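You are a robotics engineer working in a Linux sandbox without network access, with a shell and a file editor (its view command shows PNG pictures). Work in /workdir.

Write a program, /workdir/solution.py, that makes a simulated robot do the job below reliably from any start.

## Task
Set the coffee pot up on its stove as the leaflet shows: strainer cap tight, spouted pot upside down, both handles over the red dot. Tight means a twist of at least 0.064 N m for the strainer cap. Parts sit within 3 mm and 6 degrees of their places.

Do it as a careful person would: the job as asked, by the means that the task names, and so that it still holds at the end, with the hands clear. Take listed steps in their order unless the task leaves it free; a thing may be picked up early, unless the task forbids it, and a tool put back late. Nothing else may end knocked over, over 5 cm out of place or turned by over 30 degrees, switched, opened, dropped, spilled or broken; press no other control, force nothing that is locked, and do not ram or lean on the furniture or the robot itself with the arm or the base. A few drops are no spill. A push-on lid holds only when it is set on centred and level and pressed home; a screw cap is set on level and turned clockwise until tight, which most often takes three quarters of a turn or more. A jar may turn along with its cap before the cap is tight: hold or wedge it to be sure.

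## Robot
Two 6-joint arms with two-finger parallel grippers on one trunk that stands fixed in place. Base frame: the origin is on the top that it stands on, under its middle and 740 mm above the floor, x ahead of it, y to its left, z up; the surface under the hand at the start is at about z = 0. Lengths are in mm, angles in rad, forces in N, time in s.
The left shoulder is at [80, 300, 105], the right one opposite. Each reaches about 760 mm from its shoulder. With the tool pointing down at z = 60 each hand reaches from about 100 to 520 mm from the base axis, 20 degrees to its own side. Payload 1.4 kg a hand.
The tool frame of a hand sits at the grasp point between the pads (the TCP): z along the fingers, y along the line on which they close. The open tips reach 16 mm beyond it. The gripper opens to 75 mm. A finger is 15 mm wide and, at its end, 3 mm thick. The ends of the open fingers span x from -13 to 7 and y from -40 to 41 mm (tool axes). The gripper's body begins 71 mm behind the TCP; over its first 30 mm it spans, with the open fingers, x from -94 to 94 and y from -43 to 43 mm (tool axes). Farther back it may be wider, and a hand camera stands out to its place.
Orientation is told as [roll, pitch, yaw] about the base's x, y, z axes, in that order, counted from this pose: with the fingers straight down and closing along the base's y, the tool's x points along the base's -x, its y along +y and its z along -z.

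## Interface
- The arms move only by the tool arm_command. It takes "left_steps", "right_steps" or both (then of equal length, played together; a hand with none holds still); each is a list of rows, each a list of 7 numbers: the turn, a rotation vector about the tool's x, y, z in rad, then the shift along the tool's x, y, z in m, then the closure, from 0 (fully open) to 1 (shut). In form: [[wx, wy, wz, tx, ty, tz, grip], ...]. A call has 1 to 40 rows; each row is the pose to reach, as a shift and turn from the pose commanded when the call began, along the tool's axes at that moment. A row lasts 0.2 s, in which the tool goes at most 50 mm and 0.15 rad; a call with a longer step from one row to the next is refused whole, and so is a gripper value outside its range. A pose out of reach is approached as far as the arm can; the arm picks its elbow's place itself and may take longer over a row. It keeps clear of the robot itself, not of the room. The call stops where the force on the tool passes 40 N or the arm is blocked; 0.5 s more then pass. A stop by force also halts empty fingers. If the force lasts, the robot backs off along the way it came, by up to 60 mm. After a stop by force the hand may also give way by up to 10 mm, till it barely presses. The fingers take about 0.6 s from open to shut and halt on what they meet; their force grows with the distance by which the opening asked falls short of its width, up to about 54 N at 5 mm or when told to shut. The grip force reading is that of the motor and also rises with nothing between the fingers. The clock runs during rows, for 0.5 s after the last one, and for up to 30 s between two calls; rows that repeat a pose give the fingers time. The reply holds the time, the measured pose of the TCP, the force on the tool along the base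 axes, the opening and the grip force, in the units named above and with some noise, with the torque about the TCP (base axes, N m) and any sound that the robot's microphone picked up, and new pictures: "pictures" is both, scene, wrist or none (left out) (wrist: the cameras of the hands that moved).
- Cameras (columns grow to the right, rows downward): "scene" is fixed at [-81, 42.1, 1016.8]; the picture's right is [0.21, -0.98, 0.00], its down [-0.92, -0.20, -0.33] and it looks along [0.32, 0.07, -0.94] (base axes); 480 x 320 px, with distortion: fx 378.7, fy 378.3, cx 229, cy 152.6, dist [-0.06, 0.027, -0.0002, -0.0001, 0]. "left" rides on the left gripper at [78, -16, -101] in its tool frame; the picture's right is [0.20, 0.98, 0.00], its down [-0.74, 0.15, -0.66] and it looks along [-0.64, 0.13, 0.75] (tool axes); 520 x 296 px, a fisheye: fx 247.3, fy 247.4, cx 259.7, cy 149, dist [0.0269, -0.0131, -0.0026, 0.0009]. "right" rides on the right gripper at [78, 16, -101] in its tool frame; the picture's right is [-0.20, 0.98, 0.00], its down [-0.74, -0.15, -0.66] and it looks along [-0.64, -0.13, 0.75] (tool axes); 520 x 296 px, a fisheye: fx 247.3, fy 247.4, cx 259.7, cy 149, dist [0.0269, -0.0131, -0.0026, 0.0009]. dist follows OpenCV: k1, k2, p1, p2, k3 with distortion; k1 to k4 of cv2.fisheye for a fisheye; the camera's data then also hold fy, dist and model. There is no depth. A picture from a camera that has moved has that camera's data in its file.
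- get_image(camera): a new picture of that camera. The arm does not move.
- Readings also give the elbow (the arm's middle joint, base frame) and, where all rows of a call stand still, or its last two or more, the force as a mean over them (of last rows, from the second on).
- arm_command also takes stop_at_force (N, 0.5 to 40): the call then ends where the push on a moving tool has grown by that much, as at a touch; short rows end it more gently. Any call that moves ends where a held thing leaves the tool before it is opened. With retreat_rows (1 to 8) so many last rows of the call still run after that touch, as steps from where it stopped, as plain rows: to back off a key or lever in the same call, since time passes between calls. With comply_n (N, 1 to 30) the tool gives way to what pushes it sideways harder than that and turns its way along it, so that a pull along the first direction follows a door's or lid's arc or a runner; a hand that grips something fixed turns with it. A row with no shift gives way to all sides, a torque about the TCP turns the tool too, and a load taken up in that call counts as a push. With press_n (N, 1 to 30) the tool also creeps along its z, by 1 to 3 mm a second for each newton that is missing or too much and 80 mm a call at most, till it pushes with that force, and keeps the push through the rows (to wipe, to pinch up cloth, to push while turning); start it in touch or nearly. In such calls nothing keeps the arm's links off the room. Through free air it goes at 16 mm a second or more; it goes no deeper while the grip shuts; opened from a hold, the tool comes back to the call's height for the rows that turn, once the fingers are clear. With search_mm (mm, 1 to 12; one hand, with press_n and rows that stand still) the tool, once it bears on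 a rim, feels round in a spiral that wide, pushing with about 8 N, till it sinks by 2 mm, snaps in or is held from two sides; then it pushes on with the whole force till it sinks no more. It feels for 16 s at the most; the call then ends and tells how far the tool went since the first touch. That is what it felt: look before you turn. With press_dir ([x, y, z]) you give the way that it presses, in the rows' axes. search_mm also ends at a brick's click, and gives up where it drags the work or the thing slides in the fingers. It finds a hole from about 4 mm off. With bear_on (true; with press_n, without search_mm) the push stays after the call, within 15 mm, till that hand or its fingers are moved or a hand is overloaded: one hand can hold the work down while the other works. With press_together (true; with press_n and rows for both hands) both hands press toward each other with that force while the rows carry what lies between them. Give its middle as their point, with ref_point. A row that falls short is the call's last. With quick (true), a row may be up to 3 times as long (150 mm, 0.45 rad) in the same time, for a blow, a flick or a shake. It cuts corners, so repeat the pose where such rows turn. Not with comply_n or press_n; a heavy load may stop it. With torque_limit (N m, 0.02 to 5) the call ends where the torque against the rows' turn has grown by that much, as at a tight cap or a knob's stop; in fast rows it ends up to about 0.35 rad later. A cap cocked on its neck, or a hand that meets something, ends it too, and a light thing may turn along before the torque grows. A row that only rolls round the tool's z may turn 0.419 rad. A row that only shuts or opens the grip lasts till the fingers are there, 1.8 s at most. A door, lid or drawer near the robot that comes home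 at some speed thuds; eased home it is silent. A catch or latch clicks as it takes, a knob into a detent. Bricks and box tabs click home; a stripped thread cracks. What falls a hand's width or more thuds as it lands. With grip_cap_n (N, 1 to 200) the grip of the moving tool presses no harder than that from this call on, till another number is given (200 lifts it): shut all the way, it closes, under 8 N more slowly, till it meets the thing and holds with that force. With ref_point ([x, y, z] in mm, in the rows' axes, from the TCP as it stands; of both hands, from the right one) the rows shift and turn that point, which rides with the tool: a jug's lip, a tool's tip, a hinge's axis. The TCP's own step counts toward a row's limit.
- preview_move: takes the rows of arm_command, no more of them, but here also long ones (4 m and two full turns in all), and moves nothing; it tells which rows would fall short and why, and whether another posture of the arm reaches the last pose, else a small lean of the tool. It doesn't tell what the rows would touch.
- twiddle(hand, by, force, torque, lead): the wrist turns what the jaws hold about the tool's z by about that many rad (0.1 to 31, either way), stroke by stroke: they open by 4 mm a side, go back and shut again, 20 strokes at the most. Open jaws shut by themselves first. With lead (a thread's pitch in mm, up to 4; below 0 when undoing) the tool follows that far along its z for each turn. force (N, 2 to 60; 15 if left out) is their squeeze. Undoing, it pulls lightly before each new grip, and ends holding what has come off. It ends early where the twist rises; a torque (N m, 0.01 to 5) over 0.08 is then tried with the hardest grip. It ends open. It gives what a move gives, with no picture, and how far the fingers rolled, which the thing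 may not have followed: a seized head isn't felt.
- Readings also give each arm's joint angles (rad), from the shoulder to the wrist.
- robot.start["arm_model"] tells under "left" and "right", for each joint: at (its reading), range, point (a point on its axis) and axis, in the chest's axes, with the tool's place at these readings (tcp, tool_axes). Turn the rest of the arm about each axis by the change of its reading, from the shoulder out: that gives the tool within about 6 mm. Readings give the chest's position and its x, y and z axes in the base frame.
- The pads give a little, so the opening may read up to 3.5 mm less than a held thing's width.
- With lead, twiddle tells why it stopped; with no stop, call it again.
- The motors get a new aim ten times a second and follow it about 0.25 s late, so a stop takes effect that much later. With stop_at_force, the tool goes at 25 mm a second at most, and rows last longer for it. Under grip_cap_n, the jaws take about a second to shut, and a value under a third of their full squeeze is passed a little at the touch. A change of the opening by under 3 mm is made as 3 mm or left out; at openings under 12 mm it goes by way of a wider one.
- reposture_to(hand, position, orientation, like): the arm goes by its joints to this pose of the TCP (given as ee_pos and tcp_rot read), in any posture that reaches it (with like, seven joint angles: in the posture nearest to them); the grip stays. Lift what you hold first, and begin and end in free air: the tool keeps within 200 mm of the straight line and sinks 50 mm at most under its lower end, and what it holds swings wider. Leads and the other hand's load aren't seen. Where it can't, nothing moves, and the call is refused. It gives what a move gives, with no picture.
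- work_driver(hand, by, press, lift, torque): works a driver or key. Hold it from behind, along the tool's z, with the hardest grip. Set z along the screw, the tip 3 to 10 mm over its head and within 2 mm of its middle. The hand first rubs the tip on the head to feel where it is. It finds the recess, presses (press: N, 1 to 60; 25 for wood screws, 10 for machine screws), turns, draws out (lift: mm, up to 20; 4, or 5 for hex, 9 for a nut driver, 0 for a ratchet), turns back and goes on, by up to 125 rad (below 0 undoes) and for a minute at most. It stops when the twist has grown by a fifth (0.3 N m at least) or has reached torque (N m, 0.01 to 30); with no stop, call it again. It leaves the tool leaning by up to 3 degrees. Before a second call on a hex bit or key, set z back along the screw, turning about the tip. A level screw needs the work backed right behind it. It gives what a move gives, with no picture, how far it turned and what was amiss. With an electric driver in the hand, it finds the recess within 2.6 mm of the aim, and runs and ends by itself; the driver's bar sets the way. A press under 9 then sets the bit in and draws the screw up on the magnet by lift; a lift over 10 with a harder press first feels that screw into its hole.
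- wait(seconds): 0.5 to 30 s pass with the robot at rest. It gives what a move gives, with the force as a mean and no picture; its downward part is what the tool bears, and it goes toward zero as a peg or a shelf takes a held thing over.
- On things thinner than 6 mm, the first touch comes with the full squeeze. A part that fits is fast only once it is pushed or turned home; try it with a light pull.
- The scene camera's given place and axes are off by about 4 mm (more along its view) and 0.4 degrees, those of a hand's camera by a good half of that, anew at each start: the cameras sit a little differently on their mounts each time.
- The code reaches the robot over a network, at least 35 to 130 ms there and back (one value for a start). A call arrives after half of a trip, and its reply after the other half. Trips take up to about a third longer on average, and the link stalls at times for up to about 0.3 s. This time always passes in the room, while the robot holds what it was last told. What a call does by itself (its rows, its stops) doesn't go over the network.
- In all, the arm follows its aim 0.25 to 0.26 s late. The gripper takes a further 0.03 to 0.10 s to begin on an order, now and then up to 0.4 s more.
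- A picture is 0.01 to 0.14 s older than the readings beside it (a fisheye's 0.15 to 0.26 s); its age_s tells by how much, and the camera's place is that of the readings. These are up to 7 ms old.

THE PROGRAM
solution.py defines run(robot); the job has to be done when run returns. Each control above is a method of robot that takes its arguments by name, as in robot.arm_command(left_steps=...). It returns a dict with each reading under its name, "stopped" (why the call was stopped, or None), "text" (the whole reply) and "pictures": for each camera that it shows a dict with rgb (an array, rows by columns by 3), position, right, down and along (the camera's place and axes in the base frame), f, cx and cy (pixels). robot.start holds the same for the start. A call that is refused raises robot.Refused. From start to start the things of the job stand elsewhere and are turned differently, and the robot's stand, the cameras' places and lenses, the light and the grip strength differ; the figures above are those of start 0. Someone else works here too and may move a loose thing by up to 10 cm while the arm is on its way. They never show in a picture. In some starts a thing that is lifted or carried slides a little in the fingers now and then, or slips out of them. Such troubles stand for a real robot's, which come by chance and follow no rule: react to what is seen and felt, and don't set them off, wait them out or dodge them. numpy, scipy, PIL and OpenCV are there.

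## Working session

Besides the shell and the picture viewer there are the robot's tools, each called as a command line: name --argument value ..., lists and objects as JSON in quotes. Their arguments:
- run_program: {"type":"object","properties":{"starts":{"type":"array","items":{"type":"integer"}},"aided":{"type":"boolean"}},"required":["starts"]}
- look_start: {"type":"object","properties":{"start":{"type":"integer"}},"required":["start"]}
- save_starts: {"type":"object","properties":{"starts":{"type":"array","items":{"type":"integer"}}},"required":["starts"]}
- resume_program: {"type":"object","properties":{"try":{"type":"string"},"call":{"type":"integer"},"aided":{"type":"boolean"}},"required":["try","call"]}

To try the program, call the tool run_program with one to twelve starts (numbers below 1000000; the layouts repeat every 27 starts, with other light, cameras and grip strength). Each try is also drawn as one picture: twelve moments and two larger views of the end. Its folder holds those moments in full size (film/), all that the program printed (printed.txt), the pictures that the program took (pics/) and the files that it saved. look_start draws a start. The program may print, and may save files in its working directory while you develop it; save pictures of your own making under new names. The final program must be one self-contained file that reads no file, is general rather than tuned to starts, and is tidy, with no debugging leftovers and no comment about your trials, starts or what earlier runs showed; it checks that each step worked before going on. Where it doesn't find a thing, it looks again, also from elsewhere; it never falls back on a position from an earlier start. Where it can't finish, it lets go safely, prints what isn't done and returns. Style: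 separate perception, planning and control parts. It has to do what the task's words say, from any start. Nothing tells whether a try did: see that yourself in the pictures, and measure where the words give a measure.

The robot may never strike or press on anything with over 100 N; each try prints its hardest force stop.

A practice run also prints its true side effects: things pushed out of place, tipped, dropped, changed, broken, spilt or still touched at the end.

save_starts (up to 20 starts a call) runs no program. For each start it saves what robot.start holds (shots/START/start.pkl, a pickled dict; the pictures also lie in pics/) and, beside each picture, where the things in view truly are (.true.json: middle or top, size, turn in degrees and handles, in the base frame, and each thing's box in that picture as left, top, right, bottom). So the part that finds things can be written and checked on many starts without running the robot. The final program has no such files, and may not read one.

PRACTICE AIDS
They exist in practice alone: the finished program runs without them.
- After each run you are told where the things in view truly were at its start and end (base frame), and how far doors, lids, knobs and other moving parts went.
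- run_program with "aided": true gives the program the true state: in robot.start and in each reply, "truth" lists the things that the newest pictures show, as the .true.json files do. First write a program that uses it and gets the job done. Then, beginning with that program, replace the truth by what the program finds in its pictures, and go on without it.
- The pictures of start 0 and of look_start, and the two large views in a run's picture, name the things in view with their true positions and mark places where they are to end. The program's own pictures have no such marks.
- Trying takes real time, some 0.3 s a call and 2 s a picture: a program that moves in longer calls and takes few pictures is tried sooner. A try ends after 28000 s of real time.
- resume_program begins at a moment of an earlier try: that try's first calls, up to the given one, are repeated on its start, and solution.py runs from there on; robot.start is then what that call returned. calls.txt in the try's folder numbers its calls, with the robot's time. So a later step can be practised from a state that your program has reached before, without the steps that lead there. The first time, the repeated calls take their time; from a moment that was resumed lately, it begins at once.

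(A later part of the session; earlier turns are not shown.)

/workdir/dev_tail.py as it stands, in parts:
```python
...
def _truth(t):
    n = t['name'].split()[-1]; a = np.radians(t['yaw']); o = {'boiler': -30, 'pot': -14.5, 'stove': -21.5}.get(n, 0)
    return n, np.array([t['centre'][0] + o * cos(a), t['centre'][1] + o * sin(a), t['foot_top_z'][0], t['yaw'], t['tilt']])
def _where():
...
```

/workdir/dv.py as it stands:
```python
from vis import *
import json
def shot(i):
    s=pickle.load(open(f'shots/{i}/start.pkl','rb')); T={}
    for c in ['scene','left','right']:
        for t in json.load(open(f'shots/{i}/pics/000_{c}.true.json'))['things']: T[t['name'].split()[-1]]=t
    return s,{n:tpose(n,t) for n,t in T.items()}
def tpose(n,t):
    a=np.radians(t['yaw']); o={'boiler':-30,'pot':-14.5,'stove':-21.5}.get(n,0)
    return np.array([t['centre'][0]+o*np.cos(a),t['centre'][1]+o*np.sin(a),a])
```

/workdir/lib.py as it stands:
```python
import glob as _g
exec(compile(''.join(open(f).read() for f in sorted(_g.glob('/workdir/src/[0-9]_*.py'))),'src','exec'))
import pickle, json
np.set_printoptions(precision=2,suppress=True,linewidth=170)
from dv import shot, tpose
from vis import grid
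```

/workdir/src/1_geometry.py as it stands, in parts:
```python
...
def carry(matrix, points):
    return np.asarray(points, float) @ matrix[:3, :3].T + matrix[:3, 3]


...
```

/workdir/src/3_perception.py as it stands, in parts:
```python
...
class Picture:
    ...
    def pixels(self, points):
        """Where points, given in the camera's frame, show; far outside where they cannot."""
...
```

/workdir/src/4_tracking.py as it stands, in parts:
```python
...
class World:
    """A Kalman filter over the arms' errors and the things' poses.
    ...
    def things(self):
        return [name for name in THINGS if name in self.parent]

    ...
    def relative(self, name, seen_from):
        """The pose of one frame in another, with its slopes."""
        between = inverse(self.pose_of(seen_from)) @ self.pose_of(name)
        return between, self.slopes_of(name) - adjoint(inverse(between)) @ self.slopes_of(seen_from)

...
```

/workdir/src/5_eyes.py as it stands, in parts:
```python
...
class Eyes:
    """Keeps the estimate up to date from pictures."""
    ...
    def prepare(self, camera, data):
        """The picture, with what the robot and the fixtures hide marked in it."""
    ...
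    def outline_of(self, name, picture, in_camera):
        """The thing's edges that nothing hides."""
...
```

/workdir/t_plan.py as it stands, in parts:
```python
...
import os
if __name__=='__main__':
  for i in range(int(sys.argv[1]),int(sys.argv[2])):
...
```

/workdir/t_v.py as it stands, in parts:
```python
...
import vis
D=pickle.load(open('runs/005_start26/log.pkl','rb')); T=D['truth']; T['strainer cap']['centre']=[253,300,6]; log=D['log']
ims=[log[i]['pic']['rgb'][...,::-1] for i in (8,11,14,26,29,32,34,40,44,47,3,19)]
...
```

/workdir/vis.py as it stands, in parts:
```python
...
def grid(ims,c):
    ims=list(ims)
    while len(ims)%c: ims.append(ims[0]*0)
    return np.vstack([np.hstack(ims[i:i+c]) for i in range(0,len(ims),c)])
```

```bash
cd /workdir && wc -l src/*; cat runs/010_start1/printed.txt | cut -c1-200 | head -150
```

```text
  168 src/1_geometry.py
  215 src/2_models.py
  145 src/3_perception.py
  267 src/4_tracking.py
  152 src/5_eyes.py
  261 src/6_planning.py
  139 src/7_control.py
  159 src/8_job.py
 1506 total
#2   move l to [249. 403. 235.] err [-1.   2.3  0.5] dq [-6. -4.  2. -4.  5. -7.] w74.9
#4   move r to [ 249. -403.  235.] err [-2.1  0.3  0.8] dq [ 4. -1. -4. 10. 10.  2.] w74.9
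#6   move l to [136. 105. 138.] err [-1.6 -0.  -0.5] dq [ 1. -2.  4. -2. -7.  2.] w74.9
#6 look l stove | sto s0.90 n112 x3 | miss 
#7   move l to [120.  71. 139.] err [-0.3  0.2 -0.4] dq [ 3.  9. -6.  8.  4.  1.] w74.9
#7 look l stove | sto s0.96 n135 x6 | miss 
#8   move l to [174.  97. 139.] err [0.7 0.8 0.1] dq [-4. -0. -0.  0.  0.  5.] w74.9
#8 look l stove | sto s0.89 n133 x1 | miss 
#9   move l to [250.  83. 127.] err [-4.2 -2.1 -1.3] dq [11. -2.  7. -3. -9.  1.] w74.9
#9 look l boiler | boi s0.97 n64 x3 | sto s0.73 n26 x1 | miss 
#10   move l to [243. 263. 139.] err [-0.5  0.3  3. ] dq [-1. -7. -7.  8.  0. -0.] w74.9
#10 look l basket | bas s0.94 n67 x2 | sto s0.89 n111 x4 | boi s1.00 n15 x2 | miss 
#11   move l to [411. 309. 112.] err [ 3.  -0.6  1.2] dq [  1.   4. -13.  -1.  -1.   6.] w74.9
#11 look l cap | cap s0.80 n64 x1 | miss 
#12   move l to [249. 403. 235.] err [-0.8  3.1 -1.8] dq [-14.   1.   8.  -7.  -4. -16.] w74.9
#13   move r to [138.  23. 130.] err [2.  2.3 1.9] dq [ -9.  -3.  -4.  -7. -14. -14.] w74.9
#13 look r stove | sto s0.92 n129 x7 | boi s0.92 n76 x5 | bas s1.00 n41 x0 | miss 
#14   move r to [178.  29. 130.] err [ 0.3  0.9 -0.2] dq [ 2.  2. -1. -4.  6. 10.] w74.9
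#14 look r stove | sto s0.89 n141 x5 | boi s0.91 n88 x15 | bas s1.00 n37 x0 | miss 
#15   move r to [122.  32. 130.] err [-2.9 -1.5 -3. ] dq [  2.   4.   7.   2. -14.  -4.] w74.9
#15 look r stove | sto s0.97 n123 x1 | boi s1.00 n15 x0 | bas s1.00 n70 x0 | miss 
#16   move r to [ 318. -133.  117.] err [3.  1.  2.8] dq [ 2. -5. -7. -5.  8.  2.] w74.9
#16 look r burner | bur s1.00 n32 x0 | boi s0.95 n88 x10 | miss 
#17   move r to [ 163. -109.  127.] err [-3.1  0.3  0.6] dq [  5.   1.  -4.   8. -10.  -2.] w74.9
#17 look r pot | pot s0.97 n76 x4 | sto s0.87 n46 x2 | bur s1.00 n32 x4 | boi s0.91 n75 x7 | miss 
#19   move r to [ 249. -403.  235.] err [-1.6 -2.8 -5.6] dq [ -2. -15.  37. -27.  14.   3.] w74.9
mottle {'boiler': np.float64(0.05368758760103593), 'pot': np.float64(0.005958305732634582)} {'pot', 'cap', 'stove', 'basket', 'boiler', 'burner'}
#19 checkpoint burner
#20   move r to [ 324. -119.   97.] err [ 0.9 -1.  -7.1] dq [ -1.  11.  16. -20.   3.  -9.] w74.9
#20 look r burner | bur s1.00 n32 x0 | boi s0.95 n37 x0 | miss 
#21   move r to [ 342. -116.   51.] err [ 1.   1.4 -5.3] dq [  2.  19.  -1. -10.  -2.  -3.] w74.9
#21 look r burner | bur s0.16 n32 x0 | bur s1.00 n15 x0 | boi s1.00 n11 x1 | miss 
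#22   move r to [ 269. -149.   28.] err [-1.2  1.9 -1.3] dq [ -1.   4.   2.  -4. -15.   1.] w74.9
#22 look r burner | bur s1.00 n32 x3 | boi s0.49 n39 x5 | pot s1.00 n29 x2 | miss 
#23   move r to [ 270. -150.   28.] err [ 0.5 -0.4 -0.2] dq [-0.  1.  0. -1.  4. -1.] w74.9
#25 look r burner | bur s0.88 n32 x0 | boi s0.44 n36 x3 | pot s1.00 n25 x4 | miss 
#26   move r to [ 271. -151.   53.] err [-1.1 -1.9  0.5] dq [-2. -4.  1.  8.  0. -5.] w42.4
#26 look r burner | bur s0.94 n32 x0 | boi s0.98 n45 x2 | pot s0.68 n31 x19 | miss 
#26 checkpoint burner held
#27   move r to [153.  73. 108.] err [-1.  -3.1 -2.4] dq [ 1. -3. 12. -1.  6.  9.] w42.4
#27 look r stove,burner | sto s0.90 n71 x1 | bur s0.88 n32 x0 | boi s0.89 n53 x2 | bas s0.93 n14 x0 | miss 
#28   move r to [153.  73. 102.] err [-0.8 -0.8 -0.3] dq [ 2.  3. -4.  9.  1. -3.] w42.4
#28 look r stove,burner | sto s0.83 n71 x10 | bur s0.91 n32 x0 | boi s0.86 n49 x4 | bas s0.75 n16 x0 | miss 
burner height 61.0 miss [-0.96 -0.43 60.83 -0.01  0.01  0.  ]
#29   move r to [153.  73.  98.] err [ 0.1 -1.1 -2. ] dq [ 1.  2.  4. -1.  4.  1.] w42.4
#29 look r stove,burner | sto s0.83 n65 x1 | bur s0.84 n32 x0 | boi s0.70 n61 x1 | miss 
burner height 57.0 miss [-0.97  0.1  55.17 -0.    0.01 -0.  ]
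#30   move r to [153.  73.  96.] err [-0.9 -0.4 -0.3] dq [ 1. -1.  2.  1. -3. -5.] w42.4
#30 look r stove,burner | sto s0.85 n65 x3 | bur s0.91 n32 x0 | boi s0.68 n59 x1 | bas s1.00 n13 x0 | miss 
burner height 55.0 miss [ 0.28  0.5  54.98 -0.   -0.    0.01]
#31   move r to [153.  73.  90.] err [0.6 0.2 0.8] dq [-2. -1. -0. -1. -3. -1.] w42.4
#31 look r stove,burner | sto s0.84 n61 x10 | bur s0.84 n32 x0 | boi s0.69 n58 x1 | miss 
burner height 49.0 miss [ 0.29  0.26 49.98  0.   -0.   -0.  ]
#32   move r to [153.  73.  78.] err [0.2 0.5 0.7] dq [-2.  3. -7.  6. -4.  0.] w42.4
#32 look r stove,burner | sto s0.81 n53 x4 | bur s0.91 n32 x0 | boi s0.62 n55 x1 | miss 
burner height 36.8 miss [ 0.75  0.04 37.92  0.01  0.   -0.  ]
#33   move r to [153.  73.  66.] err [0.  1.3 0.5] dq [-1.  1. -3. -2. -5. -1.] w42.4
#33 look r stove,burner | sto s0.88 n51 x1 | bur s0.91 n32 x0 | boi s0.62 n52 x1 | miss 
burner height 24.5 miss [ 1.46  0.19 25.56  0.   -0.    0.  ]
#34   move r to [153.  73.  53.] err [-1.5  1.8  1.5] dq [ 3.  2. -8.  5. -4.  2.] w42.4
#34 look r stove,burner | sto s0.89 n64 x2 | bur s0.72 n32 x0 | boi s0.54 n48 x0 | miss 
burner height 12.2 miss [ 1.73  1.22 13.87  0.   -0.    0.  ]
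#35   move r to [153.  73.  41.] err [0.3 0.9 1.9] dq [ -2.   4. -13.  12.  -5.   1.] w42.4
#35 look r stove,burner | sto s0.83 n87 x15 | bur s0.72 n32 x0 | boi s0.55 n47 x1 | miss 
burner height 0.0 miss [ 1.04 -0.74  2.19  0.01  0.   -0.  ]
#37   move r to [155.  75. 113.] err [2.3 1.7 1.6] dq [-5.  3. -8.  0. -2. -4.] w49.7
#38 look r stove,burner | sto s0.83 n86 x3 | bur s0.78 n32 x1 | boi s0.88 n48 x0 | miss 
#38 checkpoint boiler
#40   move r to [ 249. -403.  235.] err [-1.  -0.6 -4.9] dq [-10. -17.  35. -26.  -8.  -6.] w74.6
#41   move l to [286.  51. 123.] err [ 0.7 -0.   2.4] dq [ 1. -3. -6.  3.  6.  4.] w74.9
#41 look l boiler | boi s1.00 n73 x1 | sto s0.82 n34 x3 | pot s0.48 n52 x9 | miss 
#42   move l to [287.  47.  88.] err [-0.6 -1.  -1.5] dq [ 5.  4.  1. -4.  3.  2.] w74.9
#42 look l boiler | boi s0.96 n76 x1 | sto s0.82 n38 x2 | bur s0.77 n13 x1 | pot s0.07 n40 x5 | miss 
#43   move l to [289.  42.  48.] err [-1.   1.8  1.2] dq [ 0. -3.  1.  7.  2. -3.] w74.9
#43 look l boiler | boi s0.82 n67 x4 | sto s0.80 n35 x2 | pot s0.15 n40 x12 | miss 
#44   move l to [289.  42.  48.] err [-0.4 -0.2 -0.4] dq [ 1. -1.  2. -3. -1. -1.] w74.9
#46 look l boiler | boi s0.87 n47 x0 | sto s0.82 n33 x0 | pot s0.23 n57 x9 | miss 
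#47   move l to [288.  42.  73.] err [-0.   0.3 -6.1] dq [-0. 14.  6. -8. -0. -0.] w54.9
#47 look l boiler | boi s0.87 n47 x0 | sto s0.83 n35 x0 | pot s0.33 n49 x6 | miss 
#47 checkpoint boiler held
#48   move l to [152.  75. 129.] err [ 0.4 -0.1  0.7] dq [-5.  2. -2. -0. -7. -7.] w54.9
#48 look l stove,boiler | sto s1.00 n37 x1 | boi s0.87 n46 x0 | bas s1.00 n47 x0 | miss 
#49   move l to [152.  75. 123.] err [-0.7 -0.2  0.4] dq [ 4. -5.  3. -3.  3.  5.] w54.9
#49 look l stove,boiler | sto s0.97 n36 x0 | boi s0.78 n46 x0 | bas s0.98 n46 x0 | pot s0.32 n22 x2 | miss 
boiler height 20.0 miss [-0.56  0.42 20.55 -0.    0.01  0.  ]
#50   move l to [152.  75. 119.] err [-0.7  0.5 -0.1] dq [ 2. -4.  4. -2.  1.  2.] w54.9
#50 look l stove,boiler | sto s0.94 n34 x0 | boi s0.85 n47 x0 | bas s0.93 n45 x0 | cap s0.94 n47 x6 | pot s0.50 n30 x1 | miss 
boiler height 16.0 miss [ 0.24  0.43 15.63 -0.01  0.    0.  ]
#51   move l to [152.  75. 117.] err [ 0.7 -0.7 -0.1] dq [ 2.  3. -3. -1.  5.  0.] w54.9
#51 look l stove,boiler | sto s0.94 n35 x1 | boi s0.83 n47 x0 | bas s0.91 n43 x1 | cap s0.76 n45 x0 | pot s0.57 n30 x1 | miss 
boiler height 14.0 miss [-1.24 -0.13 13.64 -0.   -0.   -0.  ]
#52   move l to [152.  75. 111.] err [-0.4 -0.4  0.3] dq [ 3.  2. -3.  3.  2.  3.] w54.9
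#52 look l stove,boiler | sto s0.89 n35 x0 | boi s0.94 n47 x0 | bas s0.95 n42 x0 | cap s0.95 n43 x1 | pot s0.59 n29 x0 | miss 
boiler height 8.0 miss [ 0.    0.57  8.33 -0.   -0.   -0.  ]
#53   move l to [152.  75. 103.] err [-0.1 -0.4  0.4] dq [ 2.  1. -3.  1.  1.  1.] w54.9
#53 look l stove,boiler | sto s0.91 n35 x1 | boi s0.91 n47 x0 | bas s0.92 n36 x1 | cap s0.75 n36 x0 | pot s0.59 n29 x0 | miss 
boiler height 0.0 miss [-0.71  0.55  0.53  0.    0.   -0.  ]
#55   move l to [152.  74. 144.] err [-0.6  0.9  0.5] dq [ 1.  1. -3.  7.  1. -1.] w62.4
#56 look l stove,boiler | sto s0.83 n29 x2 | boi s0.96 n75 x1 | bas s0.98 n61 x2 | pot s0.86 n35 x1 | miss 
#56 checkpoint basket
#57   move l to [241. 249. 142.] err [-0.6  0.6  0.8] dq [-1. -8.  2. -1.  2.  6.] w74.9
#57 look l basket | bas s0.97 n68 x0 | cap s0.88 n64 x0 | miss 
#58   move l to [260. 249.  95.] err [-0.2  0.1 -0.2] dq [-0.  1. -1.  1. -1. -4.] w74.9
#58 look l basket | bas s0.99 n67 x1 | cap s0.78 n64 x1 | miss 
#59   move l to [269. 249.  73.] err [ 0.6 -1.3 -1.1] dq [ 6. 11. -3.  0.  2.  1.] w74.9
#59 look l basket | bas s1.00 n67 x3 | cap s0.73 n64 x2 | miss 
#60   move l to [269. 249.  73.] err [ 1.4 -0.5  1. ] dq [ 2. -4.  0. -6.  2.  1.] w74.9
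#62 look l basket | bas s0.97 n59 x1 | cap s0.88 n40 x1 | miss 
#63   move l to [270. 247.  99.] err [-1.3  1.8 -0.6] dq [-6. -7.  7.  1. -0. -5.] w48.9
#63 look l basket | bas s1.00 n59 x0 | cap s1.00 n17 x0 | miss 
#63 checkpoint basket held
#64   move l to [152.  76. 203.] err [ 2.7 -0.6  0.5] dq [ -8.  13. -13.  10.   1.  -2.] w48.9
#64 look l stove,basket | bas s0.98 n59 x0 | boi s0.86 n35 x0 | pot s0.79 n24 x0 | miss {'stove'}
#65   move l to [152.  76. 197.] err [-1.7 -0.6 -0.8] dq [ 6.  0.  3. -1. -2. -1.] w48.9
#65 look l stove,basket | bas s0.98 n59 x0 | boi s0.85 n33 x3 | pot s0.88 n16 x0 | miss {'stove'}
basket height 59.0 miss [-1.18 -2.42 57.98 -0.    0.   -0.01]
#66   move l to [152.  76. 192.] err [0.2 0.3 0.3] dq [-1. -2.  0. -0. -0. -1.] w48.9
#66 look l stove,basket | bas s0.97 n59 x0 | boi s0.85 n34 x1 | pot s0.78 n18 x1 | miss {'stove'}
basket height 55.0 miss [ 0.1  -0.33 55.29 -0.   -0.    0.  ]
#67   move l to [152.  76. 190.] err [ 1.4 -0.3 -0.3] dq [-5.  1.  1. -3.  0. -0.] w48.9
#67 look l stove,basket | bas s0.98 n59 x0 | boi s0.70 n33 x2 | pot s0.58 n19 x1 | miss {'stove'}
basket height 53.0 miss [ 1.19  1.35 52.6   0.   -0.    0.01]
#68   move l to [152.  76. 184.] err [-0.3 -0.2  0.7] dq [-0. -0. -2.  1. -3.  0.] w48.9
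#68 look l stove,basket | sto s0.83 n12 x0 | bas s0.95 n59 x0 | boi s0.26 n34 x6 | pot s0.54 n26 x2 | miss 
basket height 47.0 miss [-0.52 -0.9  48.13 -0.   -0.   -0.  ]
#69   move l to [152.  76. 172.] err [-1.  -0.6 -0.1] dq [ 6.  1. -0.  0.  3.  6.] w48.9
#69 look l stove,basket | bas s1.00 n59 x0 | boi s0.79 n34 x5 | pot s0.92 n24 x1 | miss {'stove'}
basket height 35.2 miss [ 1.44 -0.88 35.6   0.   -0.01  0.  ]
#70   move l to [152.  76. 161.] err [-0.1 -0.7  0.5] dq [ 2. -3.  1. -5.  0. -2.] w48.9
#70 look l stove,basket | bas s0.98 n59 x0 | boi s0.81 n36 x1 | pot s1.00 n15 x0 | miss {'stove'}
basket height 23.5 miss [ 1.76 -0.77 24.4   0.   -0.01 -0.01]
#71   move l to [152.  76. 149.] err [ 0.1 -1.4  1.3] dq [ 4. -5. -0. -7.  3.  4.] w48.9
#71 look l stove,basket | bas s1.00 n59 x0 | boi s0.81 n37 x2 | pot s0.31 n13 x2 | miss {'stove'}
basket height 11.8 miss [ 1.57 -0.93 12.72 -0.   -0.01  0.  ]
#72   move l to [152.  76. 138.] err [-0.1 -1.8  3.1] dq [  5.  -0. -11.   3.   2.  -0.] w48.9
#72 look l stove,basket | sto s1.00 n16 x2 | bas s0.90 n59 x0 | boi s0.33 n33 x7 | pot s0.22 n18 x0 | miss 
basket height 0.0 miss [ 0.84 -0.9   2.74  0.   -0.01 -0.01]
#74   move l to [151.  75. 164.] err [ 0.6 -0.8  1.2] dq [-1. -7.  3. -8.  0. -0.] w52.8
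#75 look l stove,basket | bas s0.93 n67 x1 | boi s0.91 n23 x5 | pot s0.70 n66 x10 | miss {'stove'}
#75 checkpoint cap
#76   move l to [411. 303.  89.] err [-1.  -4.7 -0.3] dq [13. -7.  9. -2.  2.  6.] w74.9
#76 look l cap | cap s0.83 n64 x2 | miss 
#77   move l to [431. 303.  40.] err [2.3 1.3 1.3] dq [-5.  2. -7.  2. -4. -4.] w74.9
#77 look l cap | cap s0.81 n64 x4 | miss 
#78   move l to [439. 303.  20.] err [-0.1  0.9  1. ] dq [-3. -1. -4.  8. -3. -3.] w74.9
#78 look l cap | cap s0.75 n64 x4 | miss 
#79   move l to [439. 303.  20.] err [-1.   0.3 -1. ] dq [ 0.  0.  4. -0.  3.  2.] w74.9
#81 look l cap | cap s0.97 n39 x1 | miss 
#82   move l to [437. 304.  44.] err [ 1.5 -0.4 -3.9] dq [ 1. 14. -3. -2.  1. -0.] w49.4
#82 look l cap | cap s0.44 n39 x0 | miss {'cap'}
```

View /workdir/runs/010_start1/film.png

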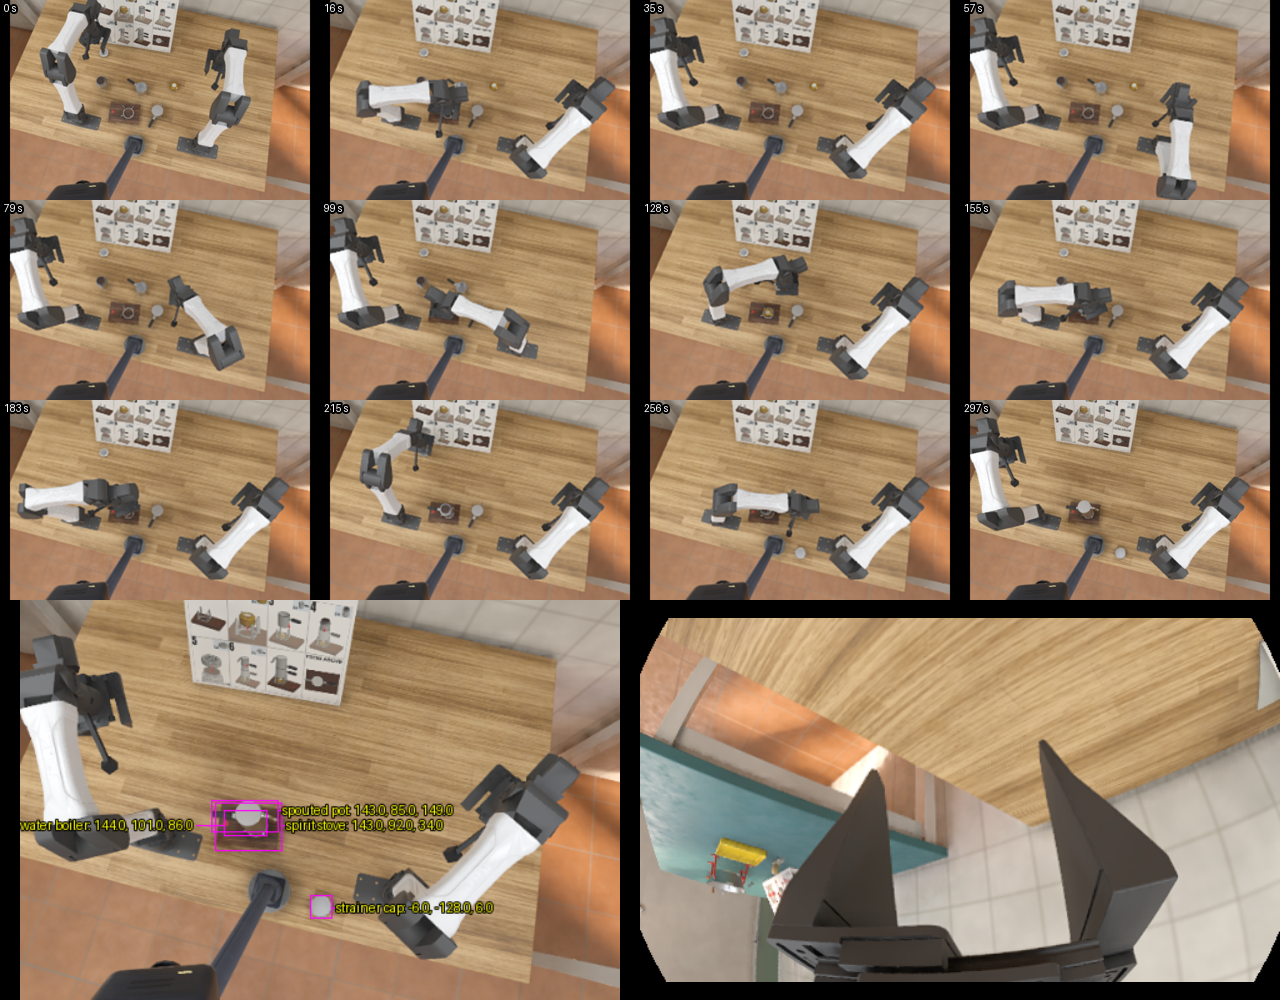

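```bash
cd /workdir && sed -n 150,175p runs/010_start1/printed.txt | cut -c1-200; cat > lg.py <<'EOF'
from lib import *
import glob,sys
def load(run):
    d=glob.glob('/workdir/runs/%03d_start*'%int(run))[0]; L=pickle.load(open(d+'/log.pkl','rb'))
    for e in L:
        for c,p in e.get('pics',{}).items(): p['rgb']=cv2.imdecode(np.frombuffer(p['rgb'],np.uint8),1)
    return L
def calls(L): return {e['n']:e for e in L if 'reply' in e}
def looks(L): return {e['n']:e for e in L if e['call']=='look'}
def truth(e):
    out={}
    for t in e['reply'].get('truth') or []:
        n=t['name'].split()[-1]; out[n]=np.r_[tpose(n,t)[:2],t['foot_top_z'],t['yaw'],t['tilt']]
    return out
def rebuild(L,n,which='after'):
    k=looks(L)[n]; w=World(); w.__dict__.update({a:(dict(b) if isinstance(b,dict) else b.copy()) for a,b in k['before'].items()})
    if which=='after': w.__dict__.update({a:dict(b) for a,b in k['after'].items()})
    e=Eyes(w); e.opening=dict(k['opening']); e.leaflet=k['leaflet']; h=k['hand']
    return w,e,h,e.prepare(h,calls(L)[n]['pics'][h])
def draw(L,n,scale=1,over=True):
    c=calls(L)[n]; im=cv2.resize(list(c['pics'].values())[0]['rgb'][...,::-1],None,fx=scale,fy=scale,interpolation=cv2.INTER_CUBIC).copy()
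    if n in looks(L) and over:
        w,e,h,p=rebuild(L,n)
        for name in w.things():
            g=w.relative(name,(h,'camera'))[0]; o=e.outline_of(name,p,g)
            for u in p.pixels(carry(g,o.points)): cv2.circle(im,tuple(int(x) for x in ((u+.5)*scale-.5)*8),8 if scale>1 else 5,(0,255,0),-1,cv2.LINE_AA,3)
    cv2.putText(im,str(n),(40,20),0,.6,(255,0,255),2); return im
if __name__=='__main__':
    L=load(sys.argv[1]); ns=[int(x) for x in sys.argv[2].split(',')]; sc=float(sys.argv[3]) if len(sys.argv)>3 else 1
    for n in ns: print(n,{k:v.round(0).tolist() for k,v in truth(calls(L)[n]).items() if k!='leaflet'} if len(sys.argv)>4 else '')
    cv2.imwrite('v/a.png',grid([draw(L,n,sc) for n in ns],3 if sc<=1 else 2))
EOF
python3 lg.py 10 26,34,47,52,63,67,78,81,82,83,84,86,98,103,106 1 t | cut -c1-420
```

```text
#82 look l cap | cap s0.44 n39 x0 | miss {'cap'}
#82 checkpoint cap held
#83   move l to [154.  79. 165.] err [ 1.2 -1.  -0.3] dq [-1. -4.  5. -7.  2.  2.] w49.4
#83 look l stove,cap | sto s0.67 n21 x1 | cap s0.79 n39 x0 | bas s0.71 n41 x6 | pot s0.82 n17 x0 | miss 
#84   move l to [154.  79. 158.] err [-0.1  1.   0.1] dq [-3. -4.  3.  0. -2.  1.] w49.4
#84 look l stove,cap | sto s0.64 n22 x1 | cap s0.75 n40 x0 | bas s0.80 n30 x2 | pot s1.00 n14 x0 | miss 
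cap height 18.0 miss [-0.69 -0.72 17.7   0.   -0.    0.  ]
#85   move l to [154.  79. 154.] err [-0.1 -0.6  0.7] dq [ 2.  5. -7.  5.  1. -0.] w49.4
#85 look l stove,cap | sto s0.73 n22 x1 | cap s0.75 n40 x0 | bas s0.74 n19 x2 | pot s1.00 n11 x0 | miss 
cap height 14.0 miss [ 0.88 -0.06 14.4  -0.    0.   -0.  ]
#86   move l to [154.  79. 152.] err [ 0.3 -0.8 -1.2] dq [ 1.  5.  1. -4.  1.  2.] w49.4
#86 look l stove,cap | sto s0.78 n23 x0 | cap s0.82 n40 x0 | bas s0.89 n19 x0 | miss 
cap height 12.0 miss [ 0.61  0.21 10.58 -0.    0.    0.  ]
#87   move l to [154.  79. 146.] err [-0.  -0.9  4.4] dq [  2.  -6. -11.   5.   0.  -0.] w49.4
#87 look l stove,cap | sto s0.83 n23 x1 | cap s0.80 n40 x0 | bas s0.95 n19 x0 | miss 
cap height 6.0 miss [ 0.97  0.12 10.31  0.01 -0.01 -0.  ]
#88   move l to [154.  79. 140.] err [ 0.3 -0.7 10.4] dq [ -2. -18. -24.  15.  -2.  -2.] w49.4
#88 look l stove,cap | sto s0.68 n22 x2 | cap s0.78 n40 x0 | bas s0.95 n19 x0 | pot s0.82 n11 x1 | miss 
cap height 0.0 miss [ 1.17  0.19 10.75  0.02 -0.02 -0.  ]
#89 STOP/SOUND None ['heard: thud']
#90   move l to [154.  79. 173.] err [-0.3 -0.4  1.4] dq [ 1.  3. -7.  5. -1. -0.] w56.9
#91 look l stove,cap | sto s0.67 n18 x0 | cap s0.05 n64 x1 | bas s0.26 n19 x1 | pot s1.00 n40 x2 | miss {'cap'}
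#91 checkpoint pot
#92   move l to [168. -58. 116.] err [-1.8  0.2  2.9] dq [ 3. -9.  5. -2. -3. -1.] w74.9
#92 look l pot | pot s0.93 n70 x4 | sto s0.90 n50 x2 | bas s0.35 n17 x4 | cap s0.00 n43 x0 | miss 
#93   move l to [180. -60.  86.] err [-0.4  0.3  1. ] dq [ 2. -2. -1.  1.  2.  2.] w74.9
26 {'stove': [146.0, 71.0, 0.0, 67.0, 98.0, 0.0], 'burner': [258.0, -157.0, 25.0, 50.0, -55.0, 1.0], 'boiler': [281.0, 37.0, 0.0, 60.0, 70.0, 0.0], 'basket': [266.0, 242.0, 0.0, 68.0, 114.0, 0.0], 'pot': [185.0, -68.0, 0.0, 60.0, 165.0, 0.0], 'cap': [442.0, 293.0, 0.0, 13.0, -19.0, 0.0]}
34 {'stove': [146.0, 71.0, 0.0, 67.0, 98.0, 0.0], 'burner': [144.0, 72.0, 28.0, 53.0, 35.0, 1.0], 'boiler': [281.0, 37.0, 0.0, 60.0, 70.0, 0.0], 'basket': [266.0, 242.0, 0.0, 68.0, 114.0, 0.0], 'pot': [185.0, -68.0, 0.0, 60.0, 165.0, 0.0], 'cap': [442.0, 293.0, 0.0, 13.0, -19.0, 0.0]}
47 {'stove': [146.0, 71.0, 0.0, 67.0, 98.0, 0.0], 'burner': [146.0, 72.0, 16.0, 40.0, 34.0, 0.0], 'boiler': [279.0, 37.0, 19.0, 80.0, 69.0, 1.0], 'basket': [266.0, 242.0, 0.0, 68.0, 114.0, 0.0], 'pot': [185.0, -68.0, 0.0, 60.0, 165.0, 0.0], 'cap': [442.0, 293.0, 0.0, 13.0, -19.0, 0.0]}
52 {'stove': [146.0, 71.0, 0.0, 67.0, 98.0, 0.0], 'burner': [146.0, 72.0, 16.0, 40.0, 34.0, 0.0], 'boiler': [144.0, 71.0, 64.0, 126.0, 96.0, 1.0], 'basket': [266.0, 242.0, 0.0, 68.0, 114.0, 0.0], 'pot': [185.0, -68.0, 0.0, 60.0, 165.0, 0.0], 'cap': [442.0, 293.0, 0.0, 13.0, -19.0, 0.0]}
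63 {'stove': [146.0, 71.0, 0.0, 67.0, 98.0, 0.0], 'burner': [146.0, 72.0, 16.0, 40.0, 34.0, 0.0], 'boiler': [145.0, 71.0, 56.0, 116.0, 97.0, 0.0], 'basket': [264.0, 242.0, 24.0, 92.0, 114.0, 0.0], 'pot': [185.0, -68.0, 0.0, 60.0, 165.0, 0.0], 'cap': [442.0, 293.0, 0.0, 13.0, -19.0, 0.0]}
67 {'stove': [146.0, 71.0, 0.0, 67.0, 98.0, 0.0], 'burner': [146.0, 72.0, 16.0, 40.0, 34.0, 0.0], 'boiler': [145.0, 71.0, 56.0, 116.0, 97.0, 0.0], 'basket': [146.0, 71.0, 116.0, 185.0, 53.0, 1.0], 'pot': [185.0, -68.0, 0.0, 60.0, 165.0, 0.0], 'cap': [442.0, 293.0, 0.0, 13.0, -19.0, 0.0]}
78 {'stove': [146.0, 71.0, 0.0, 67.0, 98.0, 0.0], 'burner': [146.0, 72.0, 16.0, 40.0, 34.0, 0.0], 'boiler': [144.0, 71.0, 56.0, 116.0, 96.0, 0.0], 'basket': [144.0, 71.0, 66.0, 134.0, 52.0, 0.0], 'pot': [185.0, -68.0, 0.0, 60.0, 165.0, 0.0], 'cap': [442.0, 293.0, 0.0, 13.0, -19.0, 0.0]}
81 {'stove': [146.0, 71.0, 0.0, 67.0, 98.0, 0.0], 'burner': [146.0, 72.0, 16.0, 40.0, 34.0, 0.0], 'boiler': [144.0, 71.0, 56.0, 116.0, 96.0, 0.0], 'basket': [144.0, 71.0, 66.0, 134.0, 52.0, 0.0], 'pot': [185.0, -68.0, 0.0, 60.0, 165.0, 0.0], 'cap': [442.0, 295.0, 0.0, 13.0, -19.0, 0.0]}
82 {'stove': [146.0, 71.0, 0.0, 67.0, 98.0, 0.0], 'burner': [146.0, 72.0, 16.0, 40.0, 34.0, 0.0], 'boiler': [144.0, 71.0, 56.0, 116.0, 96.0, 0.0], 'basket': [144.0, 71.0, 66.0, 134.0, 52.0, 0.0], 'pot': [185.0, -68.0, 0.0, 60.0, 165.0, 0.0], 'cap': [442.0, 295.0, 21.0, 34.0, -19.0, 1.0]}
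83 {'stove': [146.0, 71.0, 0.0, 67.0, 98.0, 0.0], 'burner': [146.0, 72.0, 16.0, 40.0, 34.0, 0.0], 'boiler': [144.0, 71.0, 56.0, 116.0, 96.0, 0.0], 'basket': [144.0, 71.0, 66.0, 134.0, 52.0, 0.0], 'pot': [185.0, -68.0, 0.0, 60.0, 165.0, 0.0], 'cap': [147.0, 68.0, 145.0, 159.0, -120.0, 1.0]}
84 {'stove': [146.0, 71.0, 0.0, 67.0, 98.0, 0.0], 'burner': [146.0, 72.0, 16.0, 40.0, 34.0, 0.0], 'boiler': [144.0, 71.0, 56.0, 116.0, 96.0, 0.0], 'basket': [144.0, 71.0, 66.0, 134.0, 52.0, 0.0], 'pot': [185.0, -68.0, 0.0, 60.0, 165.0, 0.0], 'cap': [145.0, 69.0, 139.0, 154.0, -120.0, 1.0]}
86 {'stove': [146.0, 71.0, 0.0, 67.0, 98.0, 0.0], 'burner': [146.0, 72.0, 16.0, 40.0, 34.0, 0.0], 'boiler': [144.0, 71.0, 56.0, 116.0, 96.0, 0.0], 'basket': [144.0, 71.0, 66.0, 134.0, 52.0, 0.0], 'pot': [185.0, -68.0, 0.0, 60.0, 165.0, 0.0], 'cap': [146.0, 68.0, 132.0, 147.0, -120.0, 2.0]}
98 {'stove': [146.0, 71.0, 0.0, 67.0, 98.0, 0.0], 'burner': [146.0, 72.0, 16.0, 40.0, 34.0, 0.0], 'boiler': [147.0, 71.0, 56.0, 116.0, 95.0, 0.0], 'basket': [147.0, 71.0, 66.0, 134.0, 50.0, 0.0], 'pot': [185.0, -66.0, 18.0, 80.0, 165.0, 1.0], 'cap': [-6.0, -128.0, 0.0, 13.0, -102.0, 180.0]}
103 {'stove': [146.0, 71.0, 0.0, 67.0, 98.0, 0.0], 'burner': [146.0, 72.0, 16.0, 40.0, 34.0, 0.0], 'boiler': [147.0, 71.0, 56.0, 116.0, 95.0, 0.0], 'basket': [147.0, 71.0, 66.0, 134.0, 50.0, 0.0], 'pot': [145.0, 71.0, 135.0, 200.0, 98.0, 2.0], 'cap': [-6.0, -128.0, 0.0, 13.0, -102.0, 180.0]}
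106 {'stove': [146.0, 71.0, 0.0, 67.0, 98.0, 0.0], 'burner': [146.0, 72.0, 16.0, 40.0, 34.0, 0.0], 'boiler': [147.0, 70.0, 56.0, 117.0, 95.0, 1.0], 'basket': [147.0, 70.0, 66.0, 135.0, 50.0, 1.0], 'pot': [145.0, 70.0, 123.0, 185.0, 97.0, 1.0], 'cap': [-6.0, -128.0, 0.0, 13.0, -102.0, 180.0]}
```

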